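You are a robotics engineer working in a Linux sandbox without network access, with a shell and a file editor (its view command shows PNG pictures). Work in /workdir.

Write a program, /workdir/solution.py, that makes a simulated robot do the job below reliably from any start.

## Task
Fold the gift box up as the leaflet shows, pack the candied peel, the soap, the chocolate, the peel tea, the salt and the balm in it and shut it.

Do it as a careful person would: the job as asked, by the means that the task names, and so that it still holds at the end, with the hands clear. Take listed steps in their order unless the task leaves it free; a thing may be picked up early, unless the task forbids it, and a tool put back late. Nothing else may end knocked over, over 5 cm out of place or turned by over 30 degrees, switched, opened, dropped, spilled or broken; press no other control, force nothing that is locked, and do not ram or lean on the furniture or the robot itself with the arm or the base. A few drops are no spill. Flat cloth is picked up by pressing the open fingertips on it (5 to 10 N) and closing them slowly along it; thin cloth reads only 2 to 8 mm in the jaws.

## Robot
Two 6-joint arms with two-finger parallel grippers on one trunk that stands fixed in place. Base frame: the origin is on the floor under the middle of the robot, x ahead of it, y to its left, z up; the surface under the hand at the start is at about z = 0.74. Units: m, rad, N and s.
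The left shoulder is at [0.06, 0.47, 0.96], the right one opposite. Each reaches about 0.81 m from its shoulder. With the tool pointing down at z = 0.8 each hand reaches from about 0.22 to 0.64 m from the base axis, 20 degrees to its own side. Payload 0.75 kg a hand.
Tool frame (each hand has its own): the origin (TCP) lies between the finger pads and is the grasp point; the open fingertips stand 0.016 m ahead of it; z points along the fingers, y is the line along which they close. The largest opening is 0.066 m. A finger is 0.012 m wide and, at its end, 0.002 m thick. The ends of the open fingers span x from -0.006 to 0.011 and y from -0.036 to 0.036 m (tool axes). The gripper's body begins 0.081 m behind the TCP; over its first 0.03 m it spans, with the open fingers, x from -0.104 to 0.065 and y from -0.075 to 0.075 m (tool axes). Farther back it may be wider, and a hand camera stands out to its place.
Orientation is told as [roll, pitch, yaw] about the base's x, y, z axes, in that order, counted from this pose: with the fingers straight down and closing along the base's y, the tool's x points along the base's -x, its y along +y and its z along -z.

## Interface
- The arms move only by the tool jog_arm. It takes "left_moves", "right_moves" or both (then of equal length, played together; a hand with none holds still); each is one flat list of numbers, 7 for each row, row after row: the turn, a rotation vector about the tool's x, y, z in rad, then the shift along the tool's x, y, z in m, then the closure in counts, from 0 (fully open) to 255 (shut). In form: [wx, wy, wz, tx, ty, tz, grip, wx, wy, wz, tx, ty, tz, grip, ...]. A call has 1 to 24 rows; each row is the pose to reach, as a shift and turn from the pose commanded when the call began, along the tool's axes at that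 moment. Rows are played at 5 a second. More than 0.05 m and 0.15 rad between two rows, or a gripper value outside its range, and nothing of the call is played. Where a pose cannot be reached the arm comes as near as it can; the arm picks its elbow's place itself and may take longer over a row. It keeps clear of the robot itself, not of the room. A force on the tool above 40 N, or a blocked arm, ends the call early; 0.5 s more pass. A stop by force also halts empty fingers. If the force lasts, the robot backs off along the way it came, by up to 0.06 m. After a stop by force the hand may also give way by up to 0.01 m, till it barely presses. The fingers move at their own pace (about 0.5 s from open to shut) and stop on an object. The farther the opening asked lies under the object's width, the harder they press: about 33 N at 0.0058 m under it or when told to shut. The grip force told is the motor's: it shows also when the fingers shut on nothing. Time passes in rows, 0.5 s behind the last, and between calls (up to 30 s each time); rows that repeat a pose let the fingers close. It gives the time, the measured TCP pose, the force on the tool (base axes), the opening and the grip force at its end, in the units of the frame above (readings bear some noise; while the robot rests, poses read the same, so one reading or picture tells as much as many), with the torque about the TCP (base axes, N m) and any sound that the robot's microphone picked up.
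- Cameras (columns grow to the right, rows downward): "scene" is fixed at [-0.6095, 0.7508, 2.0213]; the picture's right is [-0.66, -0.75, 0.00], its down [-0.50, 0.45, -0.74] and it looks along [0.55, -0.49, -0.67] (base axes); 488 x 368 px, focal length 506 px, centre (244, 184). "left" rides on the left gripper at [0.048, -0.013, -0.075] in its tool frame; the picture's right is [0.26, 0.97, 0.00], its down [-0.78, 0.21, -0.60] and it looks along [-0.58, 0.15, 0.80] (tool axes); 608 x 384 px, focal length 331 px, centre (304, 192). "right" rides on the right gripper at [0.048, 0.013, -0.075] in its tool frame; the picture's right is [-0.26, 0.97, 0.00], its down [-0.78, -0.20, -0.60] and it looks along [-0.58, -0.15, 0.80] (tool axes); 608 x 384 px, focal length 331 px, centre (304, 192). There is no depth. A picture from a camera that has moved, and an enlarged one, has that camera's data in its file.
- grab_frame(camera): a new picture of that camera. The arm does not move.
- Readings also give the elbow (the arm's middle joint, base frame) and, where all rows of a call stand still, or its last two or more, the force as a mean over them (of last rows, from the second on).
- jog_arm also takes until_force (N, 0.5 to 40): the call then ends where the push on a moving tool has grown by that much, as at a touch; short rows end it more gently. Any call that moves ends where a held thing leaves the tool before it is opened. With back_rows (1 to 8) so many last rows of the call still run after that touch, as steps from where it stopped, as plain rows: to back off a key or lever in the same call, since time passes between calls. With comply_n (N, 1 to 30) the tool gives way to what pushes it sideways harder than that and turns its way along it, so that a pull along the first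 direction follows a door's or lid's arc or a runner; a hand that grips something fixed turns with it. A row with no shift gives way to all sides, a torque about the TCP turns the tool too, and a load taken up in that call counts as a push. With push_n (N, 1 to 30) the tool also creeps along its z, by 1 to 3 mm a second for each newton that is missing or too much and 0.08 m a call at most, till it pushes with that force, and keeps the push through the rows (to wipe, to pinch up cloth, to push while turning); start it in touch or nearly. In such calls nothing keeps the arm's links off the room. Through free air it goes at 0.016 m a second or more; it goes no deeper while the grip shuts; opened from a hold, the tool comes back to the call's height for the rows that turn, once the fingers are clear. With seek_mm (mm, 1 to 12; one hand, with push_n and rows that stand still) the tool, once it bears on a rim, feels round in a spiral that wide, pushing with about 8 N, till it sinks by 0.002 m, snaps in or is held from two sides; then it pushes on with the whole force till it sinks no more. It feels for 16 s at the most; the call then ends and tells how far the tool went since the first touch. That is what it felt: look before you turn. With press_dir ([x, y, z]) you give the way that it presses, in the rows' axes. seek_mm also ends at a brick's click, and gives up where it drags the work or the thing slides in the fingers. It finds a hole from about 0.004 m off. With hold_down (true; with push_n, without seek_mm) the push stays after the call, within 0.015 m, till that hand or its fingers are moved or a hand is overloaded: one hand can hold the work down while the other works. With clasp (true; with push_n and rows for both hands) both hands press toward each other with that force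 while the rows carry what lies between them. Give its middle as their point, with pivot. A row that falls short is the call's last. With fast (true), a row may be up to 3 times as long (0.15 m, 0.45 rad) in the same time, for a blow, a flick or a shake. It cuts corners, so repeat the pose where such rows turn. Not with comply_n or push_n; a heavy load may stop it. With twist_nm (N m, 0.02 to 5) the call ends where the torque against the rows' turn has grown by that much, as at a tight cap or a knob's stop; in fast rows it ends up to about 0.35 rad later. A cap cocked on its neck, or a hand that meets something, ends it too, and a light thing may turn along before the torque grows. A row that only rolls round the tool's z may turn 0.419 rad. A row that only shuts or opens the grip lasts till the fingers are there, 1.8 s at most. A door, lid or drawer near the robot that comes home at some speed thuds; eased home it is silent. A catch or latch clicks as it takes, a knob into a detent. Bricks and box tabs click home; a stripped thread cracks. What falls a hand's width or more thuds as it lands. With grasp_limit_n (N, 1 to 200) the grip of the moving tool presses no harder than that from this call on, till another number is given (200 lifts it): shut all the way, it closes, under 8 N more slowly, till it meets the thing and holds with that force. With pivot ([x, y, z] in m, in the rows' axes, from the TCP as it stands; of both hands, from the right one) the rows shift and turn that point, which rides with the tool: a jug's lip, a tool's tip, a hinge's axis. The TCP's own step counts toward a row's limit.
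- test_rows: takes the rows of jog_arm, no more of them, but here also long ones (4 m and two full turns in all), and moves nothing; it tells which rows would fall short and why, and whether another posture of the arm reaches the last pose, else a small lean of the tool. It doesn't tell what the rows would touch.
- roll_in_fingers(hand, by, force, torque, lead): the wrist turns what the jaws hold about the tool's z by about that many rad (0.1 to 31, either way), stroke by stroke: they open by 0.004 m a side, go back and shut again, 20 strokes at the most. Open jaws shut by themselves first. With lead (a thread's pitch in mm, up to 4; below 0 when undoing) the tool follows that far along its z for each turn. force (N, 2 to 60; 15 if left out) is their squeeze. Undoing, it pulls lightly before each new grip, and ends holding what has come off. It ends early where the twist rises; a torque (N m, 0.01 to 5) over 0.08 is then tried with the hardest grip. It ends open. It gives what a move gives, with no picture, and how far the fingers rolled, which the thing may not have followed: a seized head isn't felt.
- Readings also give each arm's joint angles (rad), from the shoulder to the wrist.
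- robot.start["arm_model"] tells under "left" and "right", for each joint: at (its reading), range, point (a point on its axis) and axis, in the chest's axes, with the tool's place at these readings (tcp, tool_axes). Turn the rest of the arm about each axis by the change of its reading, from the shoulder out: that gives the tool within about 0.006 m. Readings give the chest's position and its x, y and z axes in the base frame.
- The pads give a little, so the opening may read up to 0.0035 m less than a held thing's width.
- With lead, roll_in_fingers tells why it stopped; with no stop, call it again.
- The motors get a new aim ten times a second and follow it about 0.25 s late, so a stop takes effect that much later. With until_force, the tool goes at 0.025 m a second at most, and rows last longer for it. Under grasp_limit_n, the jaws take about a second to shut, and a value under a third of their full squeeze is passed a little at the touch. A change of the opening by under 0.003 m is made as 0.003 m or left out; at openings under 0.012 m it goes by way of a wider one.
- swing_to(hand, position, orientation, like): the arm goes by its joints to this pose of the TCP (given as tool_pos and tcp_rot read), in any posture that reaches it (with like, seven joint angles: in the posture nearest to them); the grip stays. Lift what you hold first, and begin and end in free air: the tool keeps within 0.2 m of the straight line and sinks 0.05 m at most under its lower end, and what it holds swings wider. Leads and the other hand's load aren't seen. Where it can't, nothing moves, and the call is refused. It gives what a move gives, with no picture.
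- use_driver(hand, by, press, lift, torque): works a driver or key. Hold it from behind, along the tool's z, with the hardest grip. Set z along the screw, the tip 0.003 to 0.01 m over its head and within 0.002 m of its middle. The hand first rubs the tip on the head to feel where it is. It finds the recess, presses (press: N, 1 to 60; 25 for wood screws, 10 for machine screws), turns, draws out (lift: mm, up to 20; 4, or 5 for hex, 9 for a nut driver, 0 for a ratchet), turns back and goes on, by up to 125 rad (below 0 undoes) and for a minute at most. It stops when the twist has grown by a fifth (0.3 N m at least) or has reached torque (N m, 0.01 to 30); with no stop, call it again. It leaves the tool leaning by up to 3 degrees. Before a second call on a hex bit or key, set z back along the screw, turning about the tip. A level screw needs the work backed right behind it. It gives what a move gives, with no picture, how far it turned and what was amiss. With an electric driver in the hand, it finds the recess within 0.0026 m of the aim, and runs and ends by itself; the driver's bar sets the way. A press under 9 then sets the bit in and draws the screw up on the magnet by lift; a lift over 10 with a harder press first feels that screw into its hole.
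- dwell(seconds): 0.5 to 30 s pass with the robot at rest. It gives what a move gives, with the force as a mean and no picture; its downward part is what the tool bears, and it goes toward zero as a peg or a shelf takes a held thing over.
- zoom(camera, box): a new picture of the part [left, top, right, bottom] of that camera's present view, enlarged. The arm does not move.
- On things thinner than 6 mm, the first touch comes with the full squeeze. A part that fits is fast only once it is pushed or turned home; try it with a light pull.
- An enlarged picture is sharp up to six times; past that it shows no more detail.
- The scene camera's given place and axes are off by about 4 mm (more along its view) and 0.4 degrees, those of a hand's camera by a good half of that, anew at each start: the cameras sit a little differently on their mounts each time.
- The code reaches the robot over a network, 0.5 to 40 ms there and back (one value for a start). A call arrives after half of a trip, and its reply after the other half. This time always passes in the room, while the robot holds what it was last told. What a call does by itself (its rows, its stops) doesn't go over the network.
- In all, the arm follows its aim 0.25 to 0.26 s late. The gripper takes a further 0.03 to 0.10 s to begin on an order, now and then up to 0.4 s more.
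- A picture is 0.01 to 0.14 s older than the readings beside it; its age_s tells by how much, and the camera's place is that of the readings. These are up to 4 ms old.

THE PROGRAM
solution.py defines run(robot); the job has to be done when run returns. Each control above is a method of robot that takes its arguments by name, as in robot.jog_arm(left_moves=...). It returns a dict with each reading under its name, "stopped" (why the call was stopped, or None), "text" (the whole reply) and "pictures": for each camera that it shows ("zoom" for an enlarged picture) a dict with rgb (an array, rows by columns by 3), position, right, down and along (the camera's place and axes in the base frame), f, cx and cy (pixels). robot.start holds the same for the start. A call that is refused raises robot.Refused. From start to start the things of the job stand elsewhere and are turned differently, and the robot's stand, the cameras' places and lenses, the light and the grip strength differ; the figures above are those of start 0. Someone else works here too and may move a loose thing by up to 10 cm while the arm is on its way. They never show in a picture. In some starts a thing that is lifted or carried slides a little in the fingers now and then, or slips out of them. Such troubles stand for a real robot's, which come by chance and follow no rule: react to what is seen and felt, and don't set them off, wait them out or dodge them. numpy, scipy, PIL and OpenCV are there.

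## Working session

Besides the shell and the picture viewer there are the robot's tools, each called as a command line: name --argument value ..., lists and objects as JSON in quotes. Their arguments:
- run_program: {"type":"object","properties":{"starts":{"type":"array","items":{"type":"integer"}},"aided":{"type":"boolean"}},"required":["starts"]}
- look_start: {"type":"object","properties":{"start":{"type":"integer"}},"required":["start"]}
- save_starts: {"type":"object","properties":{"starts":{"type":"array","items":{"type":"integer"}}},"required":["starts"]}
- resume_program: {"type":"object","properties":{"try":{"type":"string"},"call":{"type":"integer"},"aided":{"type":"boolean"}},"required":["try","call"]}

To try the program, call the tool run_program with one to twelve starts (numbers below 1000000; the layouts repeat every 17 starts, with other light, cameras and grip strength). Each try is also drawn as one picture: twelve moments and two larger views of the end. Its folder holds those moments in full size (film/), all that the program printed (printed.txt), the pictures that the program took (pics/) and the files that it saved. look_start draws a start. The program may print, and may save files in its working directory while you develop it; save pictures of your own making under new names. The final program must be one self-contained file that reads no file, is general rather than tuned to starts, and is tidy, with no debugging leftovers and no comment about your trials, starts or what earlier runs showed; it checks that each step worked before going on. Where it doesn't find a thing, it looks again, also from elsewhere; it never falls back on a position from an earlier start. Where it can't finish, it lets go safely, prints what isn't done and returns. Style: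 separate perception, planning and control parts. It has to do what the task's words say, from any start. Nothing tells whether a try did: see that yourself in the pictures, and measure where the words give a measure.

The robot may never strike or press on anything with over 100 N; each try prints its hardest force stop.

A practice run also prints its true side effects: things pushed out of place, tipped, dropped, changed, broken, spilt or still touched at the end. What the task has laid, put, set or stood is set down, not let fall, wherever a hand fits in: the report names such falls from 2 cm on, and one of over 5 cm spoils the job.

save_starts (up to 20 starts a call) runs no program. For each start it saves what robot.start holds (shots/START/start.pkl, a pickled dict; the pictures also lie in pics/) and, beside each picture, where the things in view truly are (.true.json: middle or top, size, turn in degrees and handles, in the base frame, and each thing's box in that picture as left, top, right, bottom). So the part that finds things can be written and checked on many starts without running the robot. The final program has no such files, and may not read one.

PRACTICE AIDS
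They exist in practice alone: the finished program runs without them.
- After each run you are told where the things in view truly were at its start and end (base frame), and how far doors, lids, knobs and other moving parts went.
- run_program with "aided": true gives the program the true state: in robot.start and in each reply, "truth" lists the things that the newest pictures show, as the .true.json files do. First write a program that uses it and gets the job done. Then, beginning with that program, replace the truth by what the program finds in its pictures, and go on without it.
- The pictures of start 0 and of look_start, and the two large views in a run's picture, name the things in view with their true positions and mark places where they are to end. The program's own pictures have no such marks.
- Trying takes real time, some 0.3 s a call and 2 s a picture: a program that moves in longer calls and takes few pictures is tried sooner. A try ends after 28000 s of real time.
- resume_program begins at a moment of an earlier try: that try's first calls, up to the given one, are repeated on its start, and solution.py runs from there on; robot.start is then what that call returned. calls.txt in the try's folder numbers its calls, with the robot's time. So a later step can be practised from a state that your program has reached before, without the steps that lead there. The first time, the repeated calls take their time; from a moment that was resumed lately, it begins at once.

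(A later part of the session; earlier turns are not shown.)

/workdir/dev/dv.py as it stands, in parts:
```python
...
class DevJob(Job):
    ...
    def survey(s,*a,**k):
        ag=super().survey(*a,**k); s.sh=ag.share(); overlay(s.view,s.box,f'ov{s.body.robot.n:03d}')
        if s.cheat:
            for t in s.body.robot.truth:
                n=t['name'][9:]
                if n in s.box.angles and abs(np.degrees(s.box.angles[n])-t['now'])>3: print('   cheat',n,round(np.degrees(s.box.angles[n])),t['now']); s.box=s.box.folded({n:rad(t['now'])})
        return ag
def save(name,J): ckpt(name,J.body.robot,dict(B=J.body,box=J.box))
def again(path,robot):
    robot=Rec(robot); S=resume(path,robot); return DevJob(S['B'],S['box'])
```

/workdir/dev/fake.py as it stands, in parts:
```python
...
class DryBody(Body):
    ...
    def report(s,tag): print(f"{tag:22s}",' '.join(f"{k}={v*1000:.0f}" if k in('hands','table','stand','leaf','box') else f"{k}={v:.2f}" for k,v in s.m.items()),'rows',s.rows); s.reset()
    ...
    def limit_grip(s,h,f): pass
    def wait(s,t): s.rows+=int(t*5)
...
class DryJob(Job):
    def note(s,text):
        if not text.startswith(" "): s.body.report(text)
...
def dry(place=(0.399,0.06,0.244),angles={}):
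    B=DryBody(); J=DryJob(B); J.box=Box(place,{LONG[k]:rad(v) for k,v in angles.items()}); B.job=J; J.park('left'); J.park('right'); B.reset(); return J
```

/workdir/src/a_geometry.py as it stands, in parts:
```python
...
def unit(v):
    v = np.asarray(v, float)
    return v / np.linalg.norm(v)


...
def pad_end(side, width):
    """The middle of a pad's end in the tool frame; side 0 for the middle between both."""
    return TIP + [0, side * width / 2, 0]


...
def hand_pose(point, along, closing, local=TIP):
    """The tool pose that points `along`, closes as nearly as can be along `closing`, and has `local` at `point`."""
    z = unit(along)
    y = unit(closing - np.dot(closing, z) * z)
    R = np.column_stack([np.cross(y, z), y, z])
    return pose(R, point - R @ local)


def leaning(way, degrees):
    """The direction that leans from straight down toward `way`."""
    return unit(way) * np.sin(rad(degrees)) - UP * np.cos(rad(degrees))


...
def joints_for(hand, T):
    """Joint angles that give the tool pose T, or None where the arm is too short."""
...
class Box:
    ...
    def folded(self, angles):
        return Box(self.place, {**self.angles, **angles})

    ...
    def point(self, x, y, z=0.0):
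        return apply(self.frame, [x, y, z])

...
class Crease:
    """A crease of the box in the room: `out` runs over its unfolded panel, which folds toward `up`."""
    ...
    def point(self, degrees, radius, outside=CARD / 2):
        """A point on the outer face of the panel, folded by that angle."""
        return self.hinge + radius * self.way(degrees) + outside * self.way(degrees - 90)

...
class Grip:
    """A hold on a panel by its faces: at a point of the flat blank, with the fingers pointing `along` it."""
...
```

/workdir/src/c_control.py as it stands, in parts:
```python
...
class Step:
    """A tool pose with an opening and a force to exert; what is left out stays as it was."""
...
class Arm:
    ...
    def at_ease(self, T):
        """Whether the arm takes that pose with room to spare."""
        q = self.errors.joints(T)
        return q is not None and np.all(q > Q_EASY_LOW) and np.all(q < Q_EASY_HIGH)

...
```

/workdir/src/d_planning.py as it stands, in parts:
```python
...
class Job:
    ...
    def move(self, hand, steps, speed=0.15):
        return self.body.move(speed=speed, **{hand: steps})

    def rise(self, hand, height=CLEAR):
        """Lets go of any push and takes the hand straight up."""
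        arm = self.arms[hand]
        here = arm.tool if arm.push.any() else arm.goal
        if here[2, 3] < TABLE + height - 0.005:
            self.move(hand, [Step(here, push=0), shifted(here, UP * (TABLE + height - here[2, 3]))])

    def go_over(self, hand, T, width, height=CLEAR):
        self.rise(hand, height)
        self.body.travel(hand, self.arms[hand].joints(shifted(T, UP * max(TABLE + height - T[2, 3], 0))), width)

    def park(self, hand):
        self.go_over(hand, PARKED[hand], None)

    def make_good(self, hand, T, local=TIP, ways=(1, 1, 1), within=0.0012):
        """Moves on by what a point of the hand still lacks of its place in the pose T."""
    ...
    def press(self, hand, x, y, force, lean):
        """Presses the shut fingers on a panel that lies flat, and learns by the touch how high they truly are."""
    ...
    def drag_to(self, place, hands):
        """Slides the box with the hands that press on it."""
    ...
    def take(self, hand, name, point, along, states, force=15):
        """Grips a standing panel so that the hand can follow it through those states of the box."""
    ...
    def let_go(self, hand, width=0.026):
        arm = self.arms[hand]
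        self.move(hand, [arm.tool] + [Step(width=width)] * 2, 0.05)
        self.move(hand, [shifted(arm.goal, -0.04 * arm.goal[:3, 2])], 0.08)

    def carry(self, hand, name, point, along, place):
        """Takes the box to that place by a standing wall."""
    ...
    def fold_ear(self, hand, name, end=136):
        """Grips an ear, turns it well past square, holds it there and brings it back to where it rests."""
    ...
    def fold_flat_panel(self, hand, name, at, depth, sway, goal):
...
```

```bash
cd /workdir && cat dev/dv.py dev/fake.py dev/t1.py dev/load.py dev/mont.py; ls runs | tail -20; ls start0 start0/pics; cat start0/pics/000_scene.true.json 2>/dev/null | head -80
```

```text
from load import *
import pickle,os,json
from PIL import Image
class Rec:
    """counts calls, keeps last truth"""
    def __init__(s,robot): s._r=robot; s.n=0; s.start=robot.start; s.Refused=robot.Refused; s.truth=robot.start.get('truth'); s.log=[]
    def __getattr__(s,k):
        f=getattr(s._r,k)
        def g(**kw):
            s.n+=1; r=f(**kw)
            if r.get('truth'): s.truth=r['truth']
            if r.get('stopped'): print('  STOP',s.n,r['stopped'])
            for key in r:
                if 'sound' in key or 'heard' in key: print('  SOUND',s.n,r[key])
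            return r
        return g
SHORT={'right side':'RS','left side':'LS','right back ear':'RBE','left back ear':'LBE','right front ear':'RFE','left front ear':'LFE','front wall':'FW','wall top':'WT','inner wall':'IW','back wall':'BW','lid':'LID','right lid wing':'RW','left lid wing':'LW','lid flap':'FLAP'}
LONG={v:k for k,v in SHORT.items()}
def tr(robot,allp=False):
    if not robot.truth: return ''
    d={t['name']:t for t in robot.truth}; b=d.get('gift box')
    o=f"box {b['centre']} y{b['yaw']:.0f} t{b['tilt']} " if b else ''
    return o+' '.join(f"{SHORT[n]}={d['gift box '+n]['now']:.0f}" for n in SHORT if 'gift box '+n in d and (allp or abs(d['gift box '+n]['now'])>0.6))
def ckpt(name,robot,state):
    import copy
    B=state['B']; r=B.robot; B.robot=None; rep=B.reply; B.reply={k:v for k,v in rep.items() if k!='pictures'}
    pickle.dump((robot.n,state),open(name+'.pkl','wb')); B.robot=r; print('CKPT',name,robot.n)
def resume(path,robot):
    n,state=pickle.load(open('/workdir/runs/'+path+'.pkl','rb')); robot.n=n; state['B'].robot=robot
    for a in state['B'].arms.values(): a.__dict__.setdefault('push',np.zeros(3))
    return state
def snap(robot,P,half=0.1):
    c=pickle.load(open('/workdir/dev/scene_cam.pkl','rb')) if 'pictures' not in robot.start or 'scene' not in robot.start['pictures'] else robot.start['pictures']['scene']
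    q=np.asarray(P)-c['position']; d=q@c['along']; u=c['cx']+c['f']*q@c['right']/d; v=c['cy']+c['f']*q@c['down']/d; w=c['f']*half/d
    robot.zoom(camera='scene',box=[int(max(u-w,0)),int(max(v-.75*w,0)),int(min(u+w,488)),int(min(v+.75*w,368))])
def setcam(i):
    c=pickle.load(open(f'/workdir/shots/{i}/start.pkl','rb'))['pictures']['scene']; pickle.dump(c,open('/workdir/dev/scene_cam.pkl','wb'))

def overlay(view,box,name=None):
    im=view.rgb.copy(); im[view.hidden>0]=im[view.hidden>0]//2+np.uint8([0,0,60])
    for n,F in box.frames().items():
        Q=in_front(apply(inverse(view.camera)@F,OUTLINES[n]))
        if len(Q)>2: cv2.polylines(im,[np.round(np.clip(view.pixels(Q),-3e4,3e4)*16).astype(np.int32)],True,(0,255,0),1,cv2.LINE_AA,4)
    if name: Image.fromarray(im).save(name+'.png')
    return im
def bs(box): return f"({box.place[0]*1000:.1f},{box.place[1]*1000:.1f},{np.degrees(box.place[2]):.1f}) "+' '.join(f"{SHORT[n]}={np.degrees(a):.0f}" for n,a in box.angles.items() if abs(a)>0.02)
class DevJob(Job):
    verbose=True; watch='left'; cheat=False
    def __init__(s,body,box=None):
        super().__init__(body)
        if box is not None: s.box=box
    def note(s,text):
        r=s.body.robot
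        if text.startswith(' '):
            if not s.verbose: return
            a=s.body.arms[s.watch]; r.grab_frame(camera=s.watch)
            print(f"[{r.n}] {text}: w={a.width*1000:.1f} sq={a.squeeze:.0f} F={np.linalg.norm(a.force):.0f} e={(a.tool[:3,3]-a.goal[:3,3])*1000} | {tr(r)}"); return
        print(f"[{r.n}] {text}: {bs(s.box)} sh={getattr(s,'sh',0):.2f} | {tr(r)}")
    def view_of(s,*a,**k):
        s.view=super().view_of(*a,**k); r=s.body.robot
        v=s.view; pickle.dump(dict(rgb=v.rgb,f=v.f,centre=v.centre,camera=v.camera,hidden=v.hidden>0,truth=r.truth,box=s.box,hand=v.hand),open(f'view{r.n:03d}.pkl','wb'))
        return s.view
    def survey(s,*a,**k):
        ag=super().survey(*a,**k); s.sh=ag.share(); overlay(s.view,s.box,f'ov{s.body.robot.n:03d}')
        if s.cheat:
            for t in s.body.robot.truth:
                n=t['name'][9:]
                if n in s.box.angles and abs(np.degrees(s.box.angles[n])-t['now'])>3: print('   cheat',n,round(np.degrees(s.box.angles[n])),t['now']); s.box=s.box.folded({n:rad(t['now'])})
        return ag
def save(name,J): ckpt(name,J.body.robot,dict(B=J.body,box=J.box))
def again(path,robot):
    robot=Rec(robot); S=resume(path,robot); return DevJob(S['B'],S['box'])
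"""kinematic dry run: checks reach and clearances"""
from dv import *
from scipy.spatial import cKDTree, ConvexHull
def surf(h,step=0.008):
    H=ConvexHull(h); out=[]
    for s in H.simplices:
        a,b,c=h[s]; n=int(max(np.linalg.norm(a-b),np.linalg.norm(a-c),np.linalg.norm(b-c))/step)+1
        out+=[a+(b-a)*i/n+(c-a)*j/n for i in range(n+1) for j in range(n+1-i)]
    out=np.array(out); return out[np.unique(np.round(out/step*1.3),axis=0,return_index=True)[1]]
_H=hand_hulls(0); FP=[surf(h) for h in _H[:2]]; BP=np.vstack([surf(h,0.012) for h in _H[2:]])
def pts(hand,q,w):
    e,wr,T=chain(hand,q)
    return apply(T,np.vstack([FP[0]+[0,w/2,0],FP[1]-[0,w/2,0]])),apply(T,BP),e+(wr-e)*np.linspace(0,1,12)[:,None]
class DryBody(Body):
    def __init__(s,start=11):
        class R: pass
        r=R(); r.start=pickle.load(open(f'/workdir/shots/{start}/start.pkl','rb')); super().__init__(r); s.reset(); s.job=None; s.rows=0
    def reset(s): s.m=dict(hands=9,table=9,stand=9,leaf=9,box=9,bend=9,q1=0,q5=0,q4=9,q3=0)
    def report(s,tag): print(f"{tag:22s}",' '.join(f"{k}={v*1000:.0f}" if k in('hands','table','stand','leaf','box') else f"{k}={v:.2f}" for k,v in s.m.items()),'rows',s.rows); s.reset()
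    def play(s,plan,**kw):
        for row in zip(*plan.values()):
            s.rows+=1
            for h,(q,st) in zip(plan,row):
                a=s.arms[h]; a.aim=a.q=q; a.read=forward(h,q); a.grip=a.width=st.width; a.push=st.push
            P={h:pts(h,a.q,a.width) for h,a in s.arms.items()}; m=s.m
            L,R=[np.vstack(P[h][:2]) for h in HANDS]
            m['hands']=min(m['hands'],cKDTree(L).query(R,distance_upper_bound=0.1)[0].min(),cKDTree(L).query(P['right'][2])[0].min()-0.04,cKDTree(R).query(P['left'][2])[0].min()-0.04)
            for h in plan:
                A=np.vstack(P[h][:2]); q=s.arms[h].q
                m['table']=min(m['table'],P[h][1][:,2].min()-TABLE)
                m['stand']=min(m['stand'],np.maximum(A[:,0]-0.183,A[:,2]-0.835).min())
                m['leaf']=min(m['leaf'],np.maximum.reduce([0.61+(A[:,2]-TABLE)*0.35-A[:,0],A[:,1]-0.2,A[:,2]-1.05]).min())
                if s.job is not None:
                    fr=s.job.box.frames(); rim=np.einsum('nij,nj->ni',np.array([fr[n] for n in NAMES])[RIM_PANEL][:,:3],np.c_[RIM_POINT,np.ones(len(RIM_POINT))])
                    m['box']=min(m['box'],cKDTree(rim).query(P[h][1])[0].min())
                m['bend']=min(m['bend'],q[2]-CRANK); m['q1']=max(m['q1'],q[1]); m['q5']=max(m['q5'],abs(q[5])); m['q4']=min(m['q4'],q[4]); m['q3']=max(m['q3'],abs(q[3]))
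        return True
    def limit_grip(s,h,f): pass
    def wait(s,t): s.rows+=int(t*5)
    def look(s,h): return None
    def swing(s,h,q): s.travel(h,q)
class DryJob(Job):
    def note(s,text):
        if not text.startswith(" "): s.body.report(text)
    def survey(s,hand,x,y,name=None,**how): s.view_of(hand,s.box.point(x,y),**how)
def dry(place=(0.399,0.06,0.244),angles={}):
    B=DryBody(); J=DryJob(B); J.box=Box(place,{LONG[k]:rad(v) for k,v in angles.items()}); B.job=J; J.park('left'); J.park('right'); B.reset(); return J
import sys; sys.path.insert(0,'/workdir/dev')
from fake import *
Z=np.zeros(3)
for pl in ((0.39,0.02,0.6),(0.39,0.02,-0.6),(0.46,0.02,0.6),(0.39,0.05,0.)):
    J=dry(pl); J.note=lambda t:None
    J.fold_flat_panel('left','left side',0.04,0.0547,Z,75); J.body.report('LS')
    J.carry('left','left side',(-0.129,0.05,0),(1,0),FOLDING_PLACE); J.body.report('carry')
J=dry(FOLDING_PLACE,dict(LS=79))
J.fold_flat_panel('left','right side',0.03,0.0547,Z,75)
J.box=Box([0.37,0.19,0],J.box.angles)
J.press('right',-0.06,-0.175,14,38); J.note('hold')
for n in ('left back ear','right back ear','right front ear'): J.fold_ear('left',n); J.note(n)
J.rise('left'); J.press('right',0.07,-0.175,14,38); J.note('hold')
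J.fold_ear('left','left front ear'); J.note('lfe')
J.park('right')
J.fold_flat_panel('left','wall top',0.0,0.058,Z,25)
"""dev: load all src files in one namespace"""
import glob
for _f in sorted(glob.glob('/workdir/src/*.py')):
    exec(compile(open(_f).read(),_f,'exec'),globals())
np.set_printoptions(precision=1,suppress=True,linewidth=200)
import sys
from PIL import Image, ImageDraw
def mont(files,cols,out='/workdir/m.png',scale=1.0,rot=False):
    ims=[Image.open(f).convert('RGB') for f in files]
    if rot: ims=[i.rotate(180) for i in ims]
    ims=[i.resize((int(i.width*scale),int(i.height*scale)),Image.LANCZOS) for i in ims]
    w=max(i.width for i in ims);h=max(i.height for i in ims)
    W=Image.new('RGB',(w*cols,h*((len(ims)+cols-1)//cols)))
    for k,(i,f) in enumerate(zip(ims,files)):
        d=ImageDraw.Draw(i); t=f.split('/')[-1][:-4]; d.rectangle([0,0,6*len(t)+4,11],fill=(0,0,0)); d.text((2,0),t,fill=(255,255,0))
        W.paste(i,((k%cols)*w,(k//cols)*h))
    W.save(out)
if __name__=='__main__':
    a=sys.argv[1:]; rot='-r' in a; a=[x for x in a if x!='-r']
    mont(a[2:],int(a[0]),scale=float(a[1]),rot=rot)
010_start11
011_start11
012_start11
013_start11
014_start11
015_start11
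016_start11
017_start11
018_start11
019_start11
019_start20
019_start3
020_start11
020_start20
021_start11
022_start11
023_start11
024_start11
025_start11
025_start3
start0:
pics

start0/pics:
000_left.json
000_left.png
000_right.json
000_right.png
000_scene.json
000_scene.png
```

View /workdir/start0/pics/000_scene.png

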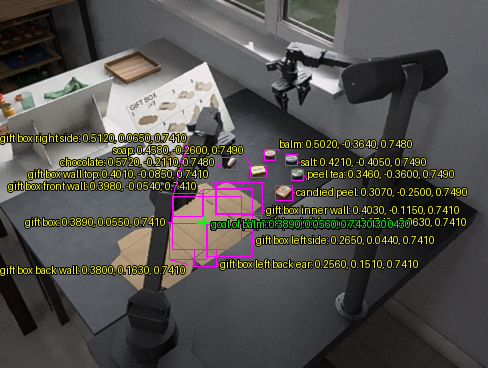

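```bash
cd /workdir && cat > dev/t1.py <<'EOF'
import sys; sys.path.insert(0,'/workdir/dev')
from fake import *
Z=np.zeros(3)
J=dry((0.386,0.086,0.05),dict(LS=79,RS=79))
J.carry('left','left side',(-0.129,0.05,0),(1,0),vec(0.38,0.19,0)); J.body.report('carry')
J.press('right',-0.06,-0.175,14,38); J.note('hold')
for n in ('left back ear','right back ear','right front ear'): J.fold_ear('left',n); J.note(n)
J.rise('left'); J.press('right',0.07,-0.175,14,38); J.note('hold')
J.fold_ear('left','left front ear'); J.note('lfe')
J.park('right')
J.fold_flat_panel('left','wall top',0.0,0.058,Z,25)
EOF
python3 dev/t1.py
```

```text
carry                  hands=375 table=106 stand=19 leaf=268 box=59 bend=1.71 q1=0.45 q5=0.41 q4=0.48 q3=0.34 rows 55
hold                   hands=196 table=34 stand=73 leaf=205 box=70 bend=1.50 q1=0.74 q5=0.37 q4=0.40 q3=1.22 rows 75
left back ear          hands=214 table=112 stand=31 leaf=240 box=57 bend=2.00 q1=0.30 q5=2.31 q4=0.50 q3=0.27 rows 194
right back ear         hands=248 table=112 stand=57 leaf=89 box=61 bend=1.30 q1=0.64 q5=1.28 q4=0.72 q3=0.05 rows 302
right front ear        hands=50 table=112 stand=198 leaf=82 box=61 bend=0.42 q1=1.05 q5=2.29 q4=1.04 q3=0.04 rows 410
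hold                   hands=5 table=34 stand=73 leaf=75 box=69 bend=0.83 q1=0.96 q5=0.99 q4=0.40 q3=1.22 rows 430
lfe                    hands=33 table=112 stand=31 leaf=125 box=57 bend=0.87 q1=0.76 q5=1.80 q4=0.78 q3=0.06 rows 536
wall top 14            hands=40 table=34 stand=57 leaf=75 box=15 bend=0.60 q1=1.04 q5=0.99 q4=0.59 q3=0.83 rows 646
wall top 32            hands=267 table=45 stand=105 leaf=150 box=11 bend=0.76 q1=0.96 q5=0.95 q4=0.53 q3=1.29 rows 736
```

```bash
cd /workdir && cat > solution.py <<'EOF'
import sys; sys.path.insert(0,'/workdir/dev')
from dv import *
def run(robot):
    J=again('025_start11/sides',robot); J.cheat=False
    J.carry('left','left side',(-0.129,0.05,0),(1,0),vec(0.38,0.19,0))
    J.survey('left',0,0.0); J.note('carried'); save('carried',J)
    J.press('right',-0.06,-0.175,14,38); J.note('hold')
    for n in ('left back ear','right back ear','right front ear'):
        J.fold_ear('left',n); J.survey('left',0,0.0); J.note(n)
    J.park('left'); J.press('right',0.07,-0.175,14,38); J.note('hold')
    J.fold_ear('left','left front ear'); J.survey('left',0,0.0); J.note('lfe')
    J.park('right'); save('ears',J)
EOF
```

```text
(no output)
```

resume_program --try "025_start11" --call 290 --aided true

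```text
start 11: the program ran to its end; ended at 590 s after 109 calls; force stops 0; side effects: none; picture: runs/026_start11/film.png
truly, at the start (base frame, m): gift box middle [0.399, 0.06, 0.741], turned 14.0 degrees; candied peel middle [0.353, -0.23, 0.749], turned -71.0 degrees; gift box inside top [0.398, 0.061, 0.743], turned 14.0 degrees; soap middle [0.479, -0.242, 0.749], turned -123.0 degrees; chocolate middle [0.572, -0.156, 0.748], turned -77.0 degrees; peel tea middle [0.299, -0.372, 0.749], turned -97.0 degrees; salt middle [0.419, -0.365, 0.749], turned -114.0 degrees; balm middle [0.607, -0.331, 0.748], turned -76.0 degrees; gift box left side middle [0.278, 0.029, 0.741], turned to 0.0 degrees (shut 90.0, open 0.0); gift box left front ear middle [0.305, -0.075, 0.741], turned to -0.0 degrees (shut 90.0, open 0.0); gift box left back ear middle [0.252, 0.133, 0.741], turned to 0.0 degrees (shut 90.0, open 0.0); gift box front wall middle [0.426, -0.046, 0.741], turned to -0.0 degrees (shut 90.0, open 0.0); gift box wall top middle [0.433, -0.076, 0.741], turned to -0.0 degrees (shut 90.0, open 0.0); gift box back wall middle [0.372, 0.166, 0.741], turned to -0.0 degrees (shut 90.0, open 0.0); gift box inner wall middle [0.441, -0.106, 0.741], turned to -0.0 degrees (shut 90.0, open 0.0); gift box left lid wing middle [0.236, 0.242, 0.741], turned to 0.0 degrees (shut 90.0, open 0.0)
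truly, at the end (base frame, m): gift box middle [0.378, 0.194, 0.742], turned 1.0 degrees; candied peel middle [0.353, -0.23, 0.749], turned -71.0 degrees; gift box inside top [0.378, 0.196, 0.743], turned 1.0 degrees; soap middle [0.479, -0.242, 0.749], turned -123.0 degrees; chocolate middle [0.572, -0.156, 0.748], turned -77.0 degrees; peel tea middle [0.299, -0.372, 0.749], turned -97.0 degrees; salt middle [0.419, -0.365, 0.749], turned -114.0 degrees; gift box left back ear middle [0.304, 0.279, 0.773], turned to 75.7 degrees (shut 90.0, open 0.0); gift box left side middle [0.277, 0.193, 0.769], turned to 80.4 degrees (shut 90.0, open 0.0); gift box right back ear middle [0.451, 0.281, 0.774], turned to 75.2 degrees (shut 90.0, open 0.0); gift box back wall middle [0.377, 0.303, 0.742], turned to 0.2 degrees (shut 90.0, open 0.0); gift box left front ear middle [0.306, 0.108, 0.774], turned to 75.0 degrees (shut 90.0, open 0.0); gift box right side middle [0.48, 0.196, 0.769], turned to 79.1 degrees (shut 90.0, open 0.0); gift box right front ear middle [0.453, 0.109, 0.775], turned to 75.0 degrees (shut 90.0, open 0.0); gift box front wall middle [0.379, 0.085, 0.742], turned to -1.0 degrees (shut 90.0, open 0.0); gift box lid middle [0.375, 0.407, 0.741], turned to 0.1 degrees (shut 90.0, open 0.0)
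truly, parts that move: gift box left side turns from 90 (shut) to 0 (open) degrees: 0 at the start, 0 to 137.2 on the way, 80.4 at the end; gift box left front ear turns from 90 (shut) to 0 (open) degrees: -0 at the start, -4.6 to 136.1 on the way, 75 at the end; gift box left back ear turns from 90 (shut) to 0 (open) degrees: 0 at the start, -4.5 to 136 on the way, 75.7 at the end; gift box front wall turns from 90 (shut) to 0 (open) degrees: -0 at the start, -4.1 to 0.5 on the way, -1 at the end; gift box wall top turns from 90 (shut) to 0 (open) degrees: -0 at the start, -0.2 to 1.2 on the way, 0.4 at the end; gift box back wall turns from 90 (shut) to 0 (open) degrees: -0 at the start, -0.7 to 0.2 on the way, 0.2 at the end; gift box inner wall turns from 90 (shut) to 0 (open) degrees: -0 at the start, -0 to 2.2 on the way, 0.5 at the end; gift box left lid wing turns from 90 (shut) to 0 (open) degrees: 0 at the start, 0 to 0.1 on the way, 0.1 at the end
[299]   gripped: w=2.3 sq=13 F=4 e=[ 0.1  1.8 -3.6] | box [0.386, 0.088, 0.741] y3 t0 RS=79 LS=79 LBE=-1 LFE=-1
[306] carried: (379.6,188.7,-0.1) RS=79 LS=80 sh=0.96 | box [0.38, 0.192, 0.742] y0 t0 RS=79 LS=80 RBE=-1 LBE=-1 LFE=-1
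CKPT carried 306
[309] hold: (379.6,188.7,-0.1) RS=79 LS=80 sh=0.96 | box [0.38, 0.192, 0.742] y0 t0 LS=80 LBE=-1 RFE=-1 LFE=-1
[316]   gripped: w=2.1 sq=24 F=1 e=[ 1.5  0.6 -1.8] | box [0.379, 0.193, 0.742] y1 t0 LS=85 LBE=-1 LFE=-1
[321]   turned: w=2.1 sq=24 F=8 e=[-0.3  1.3 -1.9] | box [0.379, 0.193, 0.742] y0 t0 LS=88 LBE=136 LFE=-1
[328] left back ear: (378.8,190.4,0.4) RS=79 LS=80 LBE=75 sh=0.97 | box [0.379, 0.193, 0.742] y0 t0 LS=80 LBE=76 RFE=-1 LFE=-1
[340]   gripped: w=2.3 sq=24 F=8 e=[-2.  -0.  -2.7] | box [0.38, 0.193, 0.741] y0 t0 RS=83 RBE=-1 LFE=-1
[346]   turned: w=2.1 sq=24 F=6 e=[ 1.2 -2.6  1. ] | box [0.379, 0.193, 0.742] y0 t0 RS=87 RBE=136 LBE=76 LFE=-1
[353] right back ear: (379.1,190.6,0.3) RS=79 LS=80 RBE=75 LBE=75 sh=0.94 | box [0.379, 0.193, 0.742] y0 t0 LS=80 LBE=76 RFE=-1 LFE=-1
[362]   gripped: w=2.1 sq=23 F=5 e=[-4.3 -0.7 -3.1] | box [0.38, 0.193, 0.742] y0 t1 RS=84 LS=80 RBE=75 RFE=-1 LFE=-1
[367]   turned: w=2.1 sq=24 F=17 e=[ 0.5 -2.1 -2.3] | box [0.378, 0.194, 0.744] y1 t1 RS=85 LS=80 RBE=75 RFE=134 LFE=-1 FW=-4 WT=1 IW=2
[374] right front ear: (377.5,191.4,0.7) RS=79 LS=80 RBE=75 LBE=75 RFE=75 sh=0.93 | box [0.378, 0.194, 0.742] y1 t0 LS=80 RBE=75 LBE=76 RFE=75 LFE=-1 FW=-1
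[379] hold: (377.5,191.4,0.7) RS=79 LS=80 RBE=75 LBE=75 RFE=75 sh=0.93 | box [0.378, 0.194, 0.742] y1 t0 RS=79 LBE=76 RFE=75 LFE=-1 FW=-1
[385]   gripped: w=2.5 sq=19 F=2 e=[ 2.9  0.3 -2.2] | box [0.378, 0.194, 0.742] y1 t0 RS=79 LS=83 LBE=76 RFE=75 LFE=-1
[390]   turned: w=2.1 sq=17 F=12 e=[ 1.7  0.9 -1.3] | box [0.378, 0.194, 0.743] y1 t0 LS=86 LBE=76 RFE=75 LFE=136 FW=-2 IW=1
[397] lfe: (378.2,191.5,0.7) RS=79 LS=80 RBE=75 LBE=75 RFE=75 LFE=75 sh=0.93 | box [0.378, 0.194, 0.742] y1 t0 RS=79 LS=80 LBE=76 RFE=75 LFE=75 FW=-1
CKPT ears 399
```

```bash
cd /workdir; ls runs/026_start11 runs/026_start11/pics; cat runs/026_start11/calls.txt | tail -5; python3 dev/mont.py 2 1.0 runs/026_start11/ov374.png runs/026_start11/ov397.png
```

```text
runs/026_start11:
calls.txt
carried.pkl
ears.pkl
film
film.png
ov306.png
ov328.png
ov353.png
ov374.png
ov397.png
pics
printed.txt
solution.py
view306.pkl
view328.pkl
view353.pkl
view374.pkl
view397.pkl

runs/026_start11/pics:
330_left.json
330_left.png
339_left.json
339_left.png
346_left.json
346_left.png
357_left.json
357_left.png
363_left.json
363_left.png
370_left.json
370_left.png
382_left.json
382_left.png
389_left.json
389_left.png
396_left.json
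396_left.png
406_left.json
406_left.png
411_left.json
411_left.png
419_left.json
419_left.png
430_left.json
430_left.png
436_left.json
436_left.png
443_left.json
443_left.png
395 584.6 s jog_arm
396 585.6 s dwell
397 585.6 s grab_frame
398 587.4 s jog_arm
399 590.1 s jog_arm
```

View /workdir/m.png

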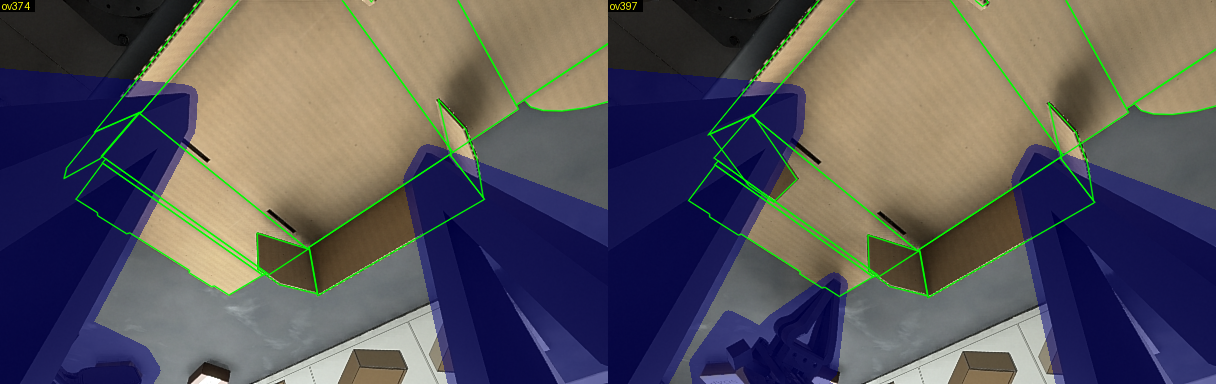

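```bash
cd /workdir && cat >> src/d_planning.py <<'EOF'

    # ---- the front wall ----

    def front(self, wall, roll):
        """The box with its front wall at one angle and the two creases of the wall's top at another, together."""
        return self.box.folded({"front wall": rad(wall), "wall top": rad(roll / 2), "inner wall": rad(roll / 2)})

    def raise_front_wall(self):
        """Grips the inner wall and stands the front wall up by it, long enough for its crease to set."""
        roll = np.degrees(self.box.angles["wall top"] + self.box.angles["inner wall"])
        self.box = self.front(0, roll)
        there = [self.front(*state) for state in np.linspace((0, max(roll, 42)), (92, 12), 9)]
        back = [self.front(*state) for state in np.linspace((92, 12), (50, 25), 4)]
        grip = self.take("right", "inner wall", (-0.015, -0.183, 0), (0.3, 1), there, 20)
        self.move("right", [grip.on(box) for box in there], 0.05)
        self.make_good("right", grip.on(there[-1]))
        self.body.wait(6.0)
        self.note("  raised")
        self.move("right", [grip.on(box) for box in back], 0.05)
        self.box = back[-1]
        self.let_go("right")

    def roll_front_wall(self):
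        """One finger leads the inner wall over and down while the other comes to bear on the front wall."""
        arm, inward = self.arms["right"], self.box.way(0, 1)

        def former(wall, roll, lean, off=0.0):
            box = self.front(wall, roll)
            tip = Crease(box, "inner wall").point(roll / 2, 0.038, CARD / 2 + 0.001 + off)
            gap = ((tip - box.point(0, -HALF_Y)) @ inward + CARD / 2) / np.cos(rad(lean))
            gap = gap if wall >= 90 else OPEN
            along = unit(leaning(inward, lean) + self.box.way(0.15, 0))
            return Step(hand_pose(tip, along, inward, pad_end(1, gap)), gap, (wall - 50) / 40 * 2.5 * inward)

        start = former(50, 25, 50, 0.02)
        self.body.limit_grip("right", 30)
        self.go_over("right", start.tool, OPEN)
        self.move("right", [start])
        self.make_good("right", start.tool, within=0.002)
        self.note("  ready")
        stages = [(50, 25, 50), (75, 40, 50), (90, 60, 45), (90, 90, 30), (90, 115, 22), (90, 135, 15), (90, 155, 8),
                  (90, 175, 2)]
        for first, last in zip(stages, stages[1:]):
            steps = [former(*state) for state in np.linspace(first, last, 4)]
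            self.move("right", steps, 0.04)
            self.make_good("right", steps[-1].tool, within=0.002)
            self.note(f"  formed {last}")
        self.move("right", [Step(width=0, push=0)] * 8)
        self.body.wait(3.0)
        self.note("  squeezed")
        self.box = self.front(90, 180).folded({name: rad(90) for name in ("left side", "right side", "left front ear", "right front ear")})
        self.let_go("right", 0.04)
EOF
cat > dev/t1.py <<'EOF'
import sys; sys.path.insert(0,'/workdir/dev')
from fake import *
Z=np.zeros(3)
J=dry((0.378,0.19,0.0),dict(LS=79,RS=79,LBE=75,RBE=75,LFE=75,RFE=75))
J.fold_flat_panel('left','wall top',0.0,0.058,Z,28)
J.press('left',0,0.025,15,35); J.drag_to(vec(0.375,0.05,0),['left']); J.note('drag')
J.raise_front_wall(); J.note('raise')
J.roll_front_wall(); J.note('roll')
EOF
python3 dev/t1.py
```

```text
wall top 14            hands=246 table=71 stand=104 leaf=157 box=15 bend=0.61 q1=1.03 q5=0.99 q4=0.58 q3=0.60 rows 114
wall top 32            hands=267 table=45 stand=104 leaf=152 box=11 bend=0.77 q1=0.96 q5=0.95 q4=0.53 q3=1.29 rows 204
drag                   hands=325 table=40 stand=115 leaf=148 box=2 bend=1.17 q1=0.68 q5=0.69 q4=0.51 q3=1.23 rows 238Traceback (most recent call last):
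  File "/workdir/dev/t1.py", line 7, in <module>
    J.raise_front_wall(); J.note('raise')
    ~~~~~~~~~~~~~~~~~~^^
  File "/workdir/src/d_planning.py", line 277, in raise_front_wall
    grip = self.take("right", "inner wall", (-0.015, -0.183, 0), (0.3, 1), there, 20)
  File "/workdir/src/d_planning.py", line 132, in take
    raise Failed(f"the {hand} hand cannot reach the {name}")
load.Failed: the right hand cannot reach the inner wall
```

```bash
cd /workdir && cat > dev/t2.py <<'EOF'
import sys; sys.path.insert(0,'/workdir/dev')
from fake import *
np.set_printoptions(precision=2)
J=dry((0.375,0.05,0.0),dict(LS=79,RS=79,LBE=75,RBE=75,LFE=75,RFE=75))
for X,sw in ((-0.015,0.3),(0.0,0.0),(-0.015,0.0),(0.03,0.0),(0.03,-0.2),(0.03,0.3),(0.05,0.5)):
  print(X,sw)
  for side in (1,-1):
    g=Grip('inner wall',(X,-0.183,0),(sw,1),side)
    Q=[joints_for('right',g.on(J.front(*s))) for s in np.linspace((0,42),(92,12),9)]
    print('  ',side,'ease',[int(J.arms['right'].at_ease(g.on(J.front(*s)))) for s in np.linspace((0,42),(92,12),9)],Q[0],Q[2],Q[-1])
EOF
python3 dev/t2.py
```

```text
-0.015 0.3
   1 ease [0, 0, 0, 0, 1, 1, 1, 1, 1] [ 0.67  0.53  2.25  2.38  0.58 -1.5 ] [ 0.8   0.38  2.11  1.39  0.15 -0.45] [ 1.12  0.85  0.96 -0.37  1.43  1.15]
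   -1 ease [0, 0, 0, 0, 1, 1, 1, 1, 1] [0.69 0.53 2.27 2.43 0.59 1.61] [0.82 0.38 2.13 1.49 0.14 2.6 ] [ 1.13  0.84  0.99 -0.37  1.42 -1.97]
0.0 0.0
   1 ease [1, 1, 1, 1, 1, 1, 1, 1, 0] [ 0.53  0.6   2.01  1.55  0.7  -0.83] [ 0.66  0.49  1.88  0.88  0.59 -0.05] [ 1.01  1.12  0.4  -0.13  1.82  0.99]
   -1 ease [1, 1, 0, 1, 1, 1, 1, 1, 0] [0.54 0.59 2.04 1.58 0.69 2.29] [0.67 0.47 1.91 0.89 0.57 3.09] [ 1.02  1.07  0.51 -0.13  1.77 -2.14]
-0.015 0.0
   1 ease [1, 1, 1, 1, 1, 1, 1, 1, 0] [ 0.55  0.58  2.07  1.61  0.69 -0.88] [ 0.68  0.46  1.93  0.91  0.56 -0.06] [ 1.03  1.03  0.58 -0.13  1.74  1.02]
   -1 ease [1, 1, 0, 1, 1, 1, 1, 1, 0] [0.56 0.57 2.09 1.64 0.68 2.24] [0.69 0.45 1.96 0.93 0.54 3.07] [ 1.04  1.    0.64 -0.12  1.71 -2.11]
0.03 0.0
   1 ease [1, 1, 1, 1, 1, 1, 1, 1, 0] [ 0.49  0.65  1.9   1.45  0.72 -0.73] [ 0.61  0.54  1.77  0.82  0.64 -0.01] None
   -1 ease [1, 1, 0, 1, 1, 1, 1, 1, 0] [0.5  0.64 1.93 1.47 0.71 2.39] [0.62 0.53 1.8  0.84 0.63 3.12] None
0.03 -0.2
   1 ease [1, 1, 1, 1, 1, 1, 1, 0, 0] [ 0.45  0.73  1.72  1.18  0.93 -0.51] [0.56 0.64 1.6  0.76 0.92 0.03] None
   -1 ease [1, 1, 0, 1, 1, 1, 1, 0, 0] [0.46 0.72 1.76 1.2  0.92 2.62] [ 0.57  0.62  1.63  0.77  0.91 -3.12] None
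0.03 0.3
   1 ease [0, 1, 0, 1, 1, 1, 1, 1, 1] [ 0.59  0.58  2.11  2.16  0.55 -1.33] [ 0.72  0.45  1.98  1.09  0.23 -0.22] [ 1.05  0.96  0.74 -0.37  1.51  1.05]
   -1 ease [0, 1, 0, 1, 1, 1, 1, 1, 1] [0.61 0.58 2.13 2.21 0.55 1.78] [0.73 0.45 2.   1.15 0.21 2.88] [ 1.06  0.94  0.79 -0.37  1.48 -2.07]
0.05 0.5
   1 ease [0, 0, 0, 0, 1, 1, 1, 1, 1] [ 0.64  0.6   2.13  2.61  0.55 -1.69] [ 0.76  0.47  2.01  2.43  0.07 -1.52] [ 1.07  0.92  0.87 -0.53  1.36  1.13]
   -1 ease [0, 0, 0, 0, 1, 1, 1, 1, 1] [0.66 0.6  2.14 2.65 0.56 1.42] [0.77 0.47 2.02 2.7  0.07 1.37] [ 1.08  0.9   0.91 -0.54  1.34 -1.99]
```

```bash
cd /workdir && sed -i 's/(-0.015, -0.183, 0), (0.3, 1), there/(-0.025, -0.183, 0), (0, 1), there/; s/along = unit(leaning(inward, lean) + self.box.way(0.15, 0))/along = leaning(inward, lean)/' src/d_planning.py && sed -i "s/J.press('left',0,0.025,15,35); J.drag_to(vec(0.375,0.05,0)/J.press('left',0,0.025,15,27); J.drag_to(vec(0.37,0.045,0)/" dev/t1.py && python3 dev/t1.py
```

```text
wall top 14            hands=246 table=71 stand=104 leaf=157 box=15 bend=0.61 q1=1.03 q5=0.99 q4=0.58 q3=0.60 rows 114
wall top 32            hands=267 table=45 stand=104 leaf=152 box=11 bend=0.77 q1=0.96 q5=0.95 q4=0.53 q3=1.29 rows 204
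drag                   hands=324 table=56 stand=116 leaf=152 box=3 bend=1.17 q1=0.67 q5=0.37 q4=0.50 q3=0.94 rows 241
raise                  hands=10 table=31 stand=90 leaf=181 box=65 bend=0.55 q1=0.95 q5=1.05 q4=0.53 q3=1.69 rows 328
roll                   hands=8 table=60 stand=97 leaf=166 box=3 bend=0.98 q1=0.86 q5=0.93 q4=0.55 q3=1.55 rows 405
```

```bash
cd /workdir && cat > dev/t2.py <<'EOF'
import sys; sys.path.insert(0,'/workdir/dev')
from fake import *
for X,Y,lean in ((0,0.025,27),(0,0.04,27),(0,0.055,27),(0,0.04,20),(0,0.055,15),(0.0,0.055,35),(-0.02,0.045,27)):
    J=dry((0.37,0.045,0.0),dict(LS=79,RS=79,LBE=75,RBE=75,LFE=75,RFE=75,WT=32)); J.note=lambda t:None
    print(X,Y,lean)
    J.press('left',X,Y,15,lean); J.body.report('press')
    J.raise_front_wall(); J.body.report('raise')
    J.roll_front_wall(); J.body.report('roll')
EOF
python3 dev/t2.py | cut -c1-80
```

```text
0 0.025 27
press                  hands=413 table=56 stand=123 leaf=160 box=3 bend=1.50 q1=
raise                  hands=10 table=31 stand=90 leaf=181 box=65 bend=0.55 q1=0
roll                   hands=8 table=60 stand=97 leaf=166 box=3 bend=0.98 q1=0.8
0 0.04 27
press                  hands=427 table=56 stand=123 leaf=160 box=10 bend=1.55 q1
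raise                  hands=16 table=31 stand=90 leaf=181 box=65 bend=0.55 q1=0
roll                   hands=23 table=60 stand=97 leaf=166 box=3 bend=0.98 q1=0.
0 0.055 27
press                  hands=441 table=56 stand=123 leaf=160 box=16 bend=1.60 q1
raise                  hands=29 table=31 stand=90 leaf=181 box=65 bend=0.55 q1=0
roll                   hands=37 table=60 stand=97 leaf=166 box=3 bend=0.98 q1=0.
0 0.04 20
press                  hands=404 table=67 stand=123 leaf=162 box=12 bend=1.46 q1
raise                  hands=14 table=31 stand=90 leaf=181 box=65 bend=0.55 q1=0
roll                   hands=8 table=60 stand=97 leaf=166 box=3 bend=0.98 q1=0.8
0 0.055 15
press                  hands=401 table=72 stand=123 leaf=164 box=18 bend=1.45 q1
raise                  hands=16 table=31 stand=90 leaf=181 box=65 bend=0.55 q1=0
roll                   hands=13 table=60 stand=97 leaf=166 box=3 bend=0.98 q1=0.
0.0 0.055 35
press                  hands=455 table=40 stand=117 leaf=156 box=16 bend=1.68 q1
raise                  hands=48 table=31 stand=90 leaf=181 box=65 bend=0.55 q1=0
roll                   hands=54 table=60 stand=97 leaf=166 box=3 bend=0.98 q1=0.
-0.02 0.045 27
press                  hands=432 table=56 stand=103 leaf=180 box=11 bend=1.63 q1
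raise                  hands=20 table=31 stand=90 leaf=181 box=65 bend=0.55 q1=0
roll                   hands=30 table=60 stand=97 leaf=166 box=3 bend=0.98 q1=0.
```

```bash
cd /workdir && cat > solution.py <<'EOF'
import sys; sys.path.insert(0,'/workdir/dev')
from dv import *
def run(robot):
    J=again('026_start11/ears',robot); J.cheat=False
    Z=np.zeros(3)
    J.fold_flat_panel('left','wall top',0.0,0.058,Z,28); save('iw',J)
    J.press('left',0,0.04,16,35); J.drag_to(vec(0.37,0.045,J.box.place[2]),['left']); J.note('drag')
    J.survey('right',0,-0.1,'wall top'); J.note('seen'); save('held',J)
    J.watch='right'
    J.raise_front_wall(); J.survey('right',0,-0.1); J.note('raise'); save('raised',J)
    J.roll_front_wall(); J.survey('right',0,-0.05); J.note('roll'); save('rolled',J)
EOF
```

```text
(no output)
```

resume_program --try "026_start11" --call 399 --aided true

```text
start 11: the program crashed; ended at 891 s after 226 calls; force stops 0; side effects: none; picture: runs/027_start11/film.png
truly, at the start (base frame, m): gift box middle [0.399, 0.06, 0.741], turned 14.0 degrees; candied peel middle [0.353, -0.23, 0.749], turned -71.0 degrees; gift box inside top [0.398, 0.061, 0.743], turned 14.0 degrees; soap middle [0.479, -0.242, 0.749], turned -123.0 degrees; chocolate middle [0.572, -0.156, 0.748], turned -77.0 degrees; peel tea middle [0.299, -0.372, 0.749], turned -97.0 degrees; salt middle [0.419, -0.365, 0.749], turned -114.0 degrees; balm middle [0.607, -0.331, 0.748], turned -76.0 degrees; gift box left side middle [0.278, 0.029, 0.741], turned to 0.0 degrees (shut 90.0, open 0.0); gift box left front ear middle [0.305, -0.075, 0.741], turned to -0.0 degrees (shut 90.0, open 0.0); gift box left back ear middle [0.252, 0.133,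 0.741], turned to 0.0 degrees (shut 90.0, open 0.0); gift box front wall middle [0.426, -0.046, 0.741], turned to -0.0 degrees (shut 90.0, open 0.0); gift box wall top middle [0.433, -0.076, 0.741], turned to -0.0 degrees (shut 90.0, open 0.0); gift box back wall middle [0.372, 0.166, 0.741], turned to -0.0 degrees (shut 90.0, open 0.0); gift box inner wall middle [0.441, -0.106, 0.741], turned to -0.0 degrees (shut 90.0, open 0.0); gift box left lid wing middle [0.236, 0.242, 0.741], turned to 0.0 degrees (shut 90.0, open 0.0)
truly, at the end (base frame, m): gift box middle [0.382, 0.266, 0.742], turned -1.0 degrees; candied peel middle [0.353, -0.23, 0.749], turned -71.0 degrees; gift box inside top [0.382, 0.268, 0.743], turned -1.0 degrees; soap middle [0.479, -0.242, 0.749], turned -123.0 degrees; chocolate middle [0.572, -0.156, 0.748], turned -77.0 degrees; peel tea middle [0.299, -0.372, 0.749], turned -97.0 degrees; salt middle [0.419, -0.365, 0.749], turned -114.0 degrees; gift box left front ear middle [0.308, 0.182, 0.773], turned to 75.0 degrees (shut 90.0, open 0.0); gift box wall top middle [0.38, 0.126, 0.742], turned to 1.8 degrees (shut 90.0, open 0.0); gift box front wall middle [0.38, 0.157, 0.742], turned to -0.0 degrees (shut 90.0, open 0.0); gift box inner wall middle [0.38, 0.096, 0.742], turned to -1.3 degrees (shut 90.0, open 0.0); gift box right front ear middle [0.455, 0.18, 0.774], turned to 74.9 degrees (shut 90.0, open 0.0); gift box left side middle [0.281, 0.268, 0.769], turned to 80.3 degrees (shut 90.0, open 0.0); gift box right side middle [0.484, 0.265, 0.769], turned to 78.9 degrees (shut 90.0, open 0.0); gift box left back ear middle [0.31, 0.353, 0.773], turned to 75.7 degrees (shut 90.0, open 0.0); gift box right back ear middle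 [0.457, 0.351, 0.774], turned to 75.1 degrees (shut 90.0, open 0.0)
truly, parts that move: gift box left side turns from 90 (shut) to 0 (open) degrees: 0 at the start, 0 to 88.1 on the way, 80.3 at the end; gift box left front ear turns from 90 (shut) to 0 (open) degrees: -0 at the start, -1.4 to 136.1 on the way, 75 at the end; gift box left back ear turns from 90 (shut) to 0 (open) degrees: 0 at the start, -0.8 to 136 on the way, 75.7 at the end; gift box front wall turns from 90 (shut) to 0 (open) degrees: -0 at the start, -4.1 to 0.5 on the way, -0 at the end; gift box wall top turns from 90 (shut) to 0 (open) degrees: -0 at the start, -0.2 to 1.8 on the way, 1.8 at the end; gift box back wall turns from 90 (shut) to 0 (open) degrees: -0 at the start, -0.9 to 0.2 on the way, 0.2 at the end; gift box inner wall turns from 90 (shut) to 0 (open) degrees: -0 at the start, -1.3 to 2.2 on the way, -1.3 at the end; gift box left lid wing turns from 90 (shut) to 0 (open) degrees: 0 at the start, 0 to 0.1 on the way, 0.1 at the end
0 RBE=75 LBE=75 RFE=75 LFE=75 WT=1 sh=0.92 | box [0.38, 0.239, 0.742] y0 t0 RS=79 LS=80 RBE=75 LBE=76 RFE=75 LFE=75
[557]   level -1.9 rise 0.35: w=65.5 sq=0 F=14 e=[-0.2  0.1 -0.5] | box [0.38, 0.243, 0.742] y-1 t0 RS=79 LS=80 RBE=75 LBE=76 RFE=75 LFE=75
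[559]   touch: w=65.1 sq=6 F=14 e=[ 0.   0.2 -0.1] | box [0.38, 0.243, 0.742] y-1 t0 RS=79 LS=80 RBE=75 LBE=76 RFE=75 LFE=75
[562]   held 30 back 7.5 grip 54.6: w=54.6 sq=0 F=11 e=[-0.9  4.1 -2.6] | box [0.38, 0.243, 0.742] y-1 t0 RS=79 LS=80 RBE=75 LBE=76 RFE=75 LFE=75 WT=1 IW=-1
[568] wall top 14: (380.1,241.9,-1.1) RS=80 LS=80 RBE=75 LBE=75 RFE=76 LFE=75 WT=1 sh=0.97 | box [0.38, 0.245, 0.742] y-1 t0 RS=79 LS=80 RBE=75 LBE=76 RFE=75 LFE=75 WT=1 IW=-1
[585]   level -1.2 rise 0.55: w=65.5 sq=0 F=13 e=[ 1.7  1.8 -0. ] | box [0.382, 0.252, 0.742] y0 t0 RS=79 LS=80 RBE=75 LBE=76 RFE=75 LFE=75 WT=1 IW=-1
[587]   touch: w=65.1 sq=4 F=14 e=[ 0.1  0.3 -0.2] | box [0.383, 0.252, 0.742] y0 t0 RS=79 LS=80 RBE=75 LBE=76 RFE=75 LFE=75 WT=1 IW=-1
[590]   held 30 back 7.5 grip 54.6: w=54.0 sq=0 F=9 e=[-0.3  4.  -2.8] | box [0.383, 0.252, 0.742] y-1 t0 RS=79 LS=80 RBE=75 LBE=76 RFE=75 LFE=75 WT=1
[596] wall top 14: (381.7,251.6,-0.6) RS=80 LS=80 RBE=75 LBE=75 RFE=76 LFE=75 WT=2 sh=0.95 | box [0.382, 0.254, 0.742] y0 t0 RS=79 LS=80 RBE=75 LBE=76 RFE=75 LFE=75 WT=1
[614]   level -1.6 rise 0.49: w=65.9 sq=0 F=13 e=[-0.6  0.1 -0.4] | box [0.384, 0.262, 0.742] y0 t0 RS=79 LS=80 RBE=75 LBE=76 RFE=75 LFE=75 WT=1
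[616]   touch: w=65.5 sq=7 F=13 e=[-0.1  0.2 -0.2] | box [0.384, 0.262, 0.742] y0 t0 RS=79 LS=80 RBE=75 LBE=76 RFE=75 LFE=75 WT=1
[619]   held 31 back 7.9 grip 54.9: w=55.2 sq=0 F=7 e=[-3.   3.9 -2.5] | box [0.382, 0.264, 0.742] y-1 t0 RS=79 LS=80 RBE=75 LBE=76 RFE=75 LFE=75 WT=2 IW=-1
[625] wall top 14: (381.8,263.5,-0.9) RS=80 LS=80 RBE=75 LBE=75 RFE=76 LFE=75 WT=2 sh=0.97 | box [0.382, 0.266, 0.742] y-1 t0 RS=79 LS=80 RBE=75 LBE=76 RFE=75 LFE=75 WT=2 IW=-1
Traceback (most recent call last):
  File "solution.py", line 6, in run
    J.fold_flat_panel('left','wall top',0.0,0.058,Z,28); save('iw',J)
    ~~~~~~~~~~~~~~~~~^^^^^^^^^^^^^^^^^^^^^^^^^^^^^^^^^^
  File "/workdir/src/d_planning.py", line 263, in fold_flat_panel
    raise Failed(f"the {name} would not fold")
load.Failed: the wall top would not fold
```

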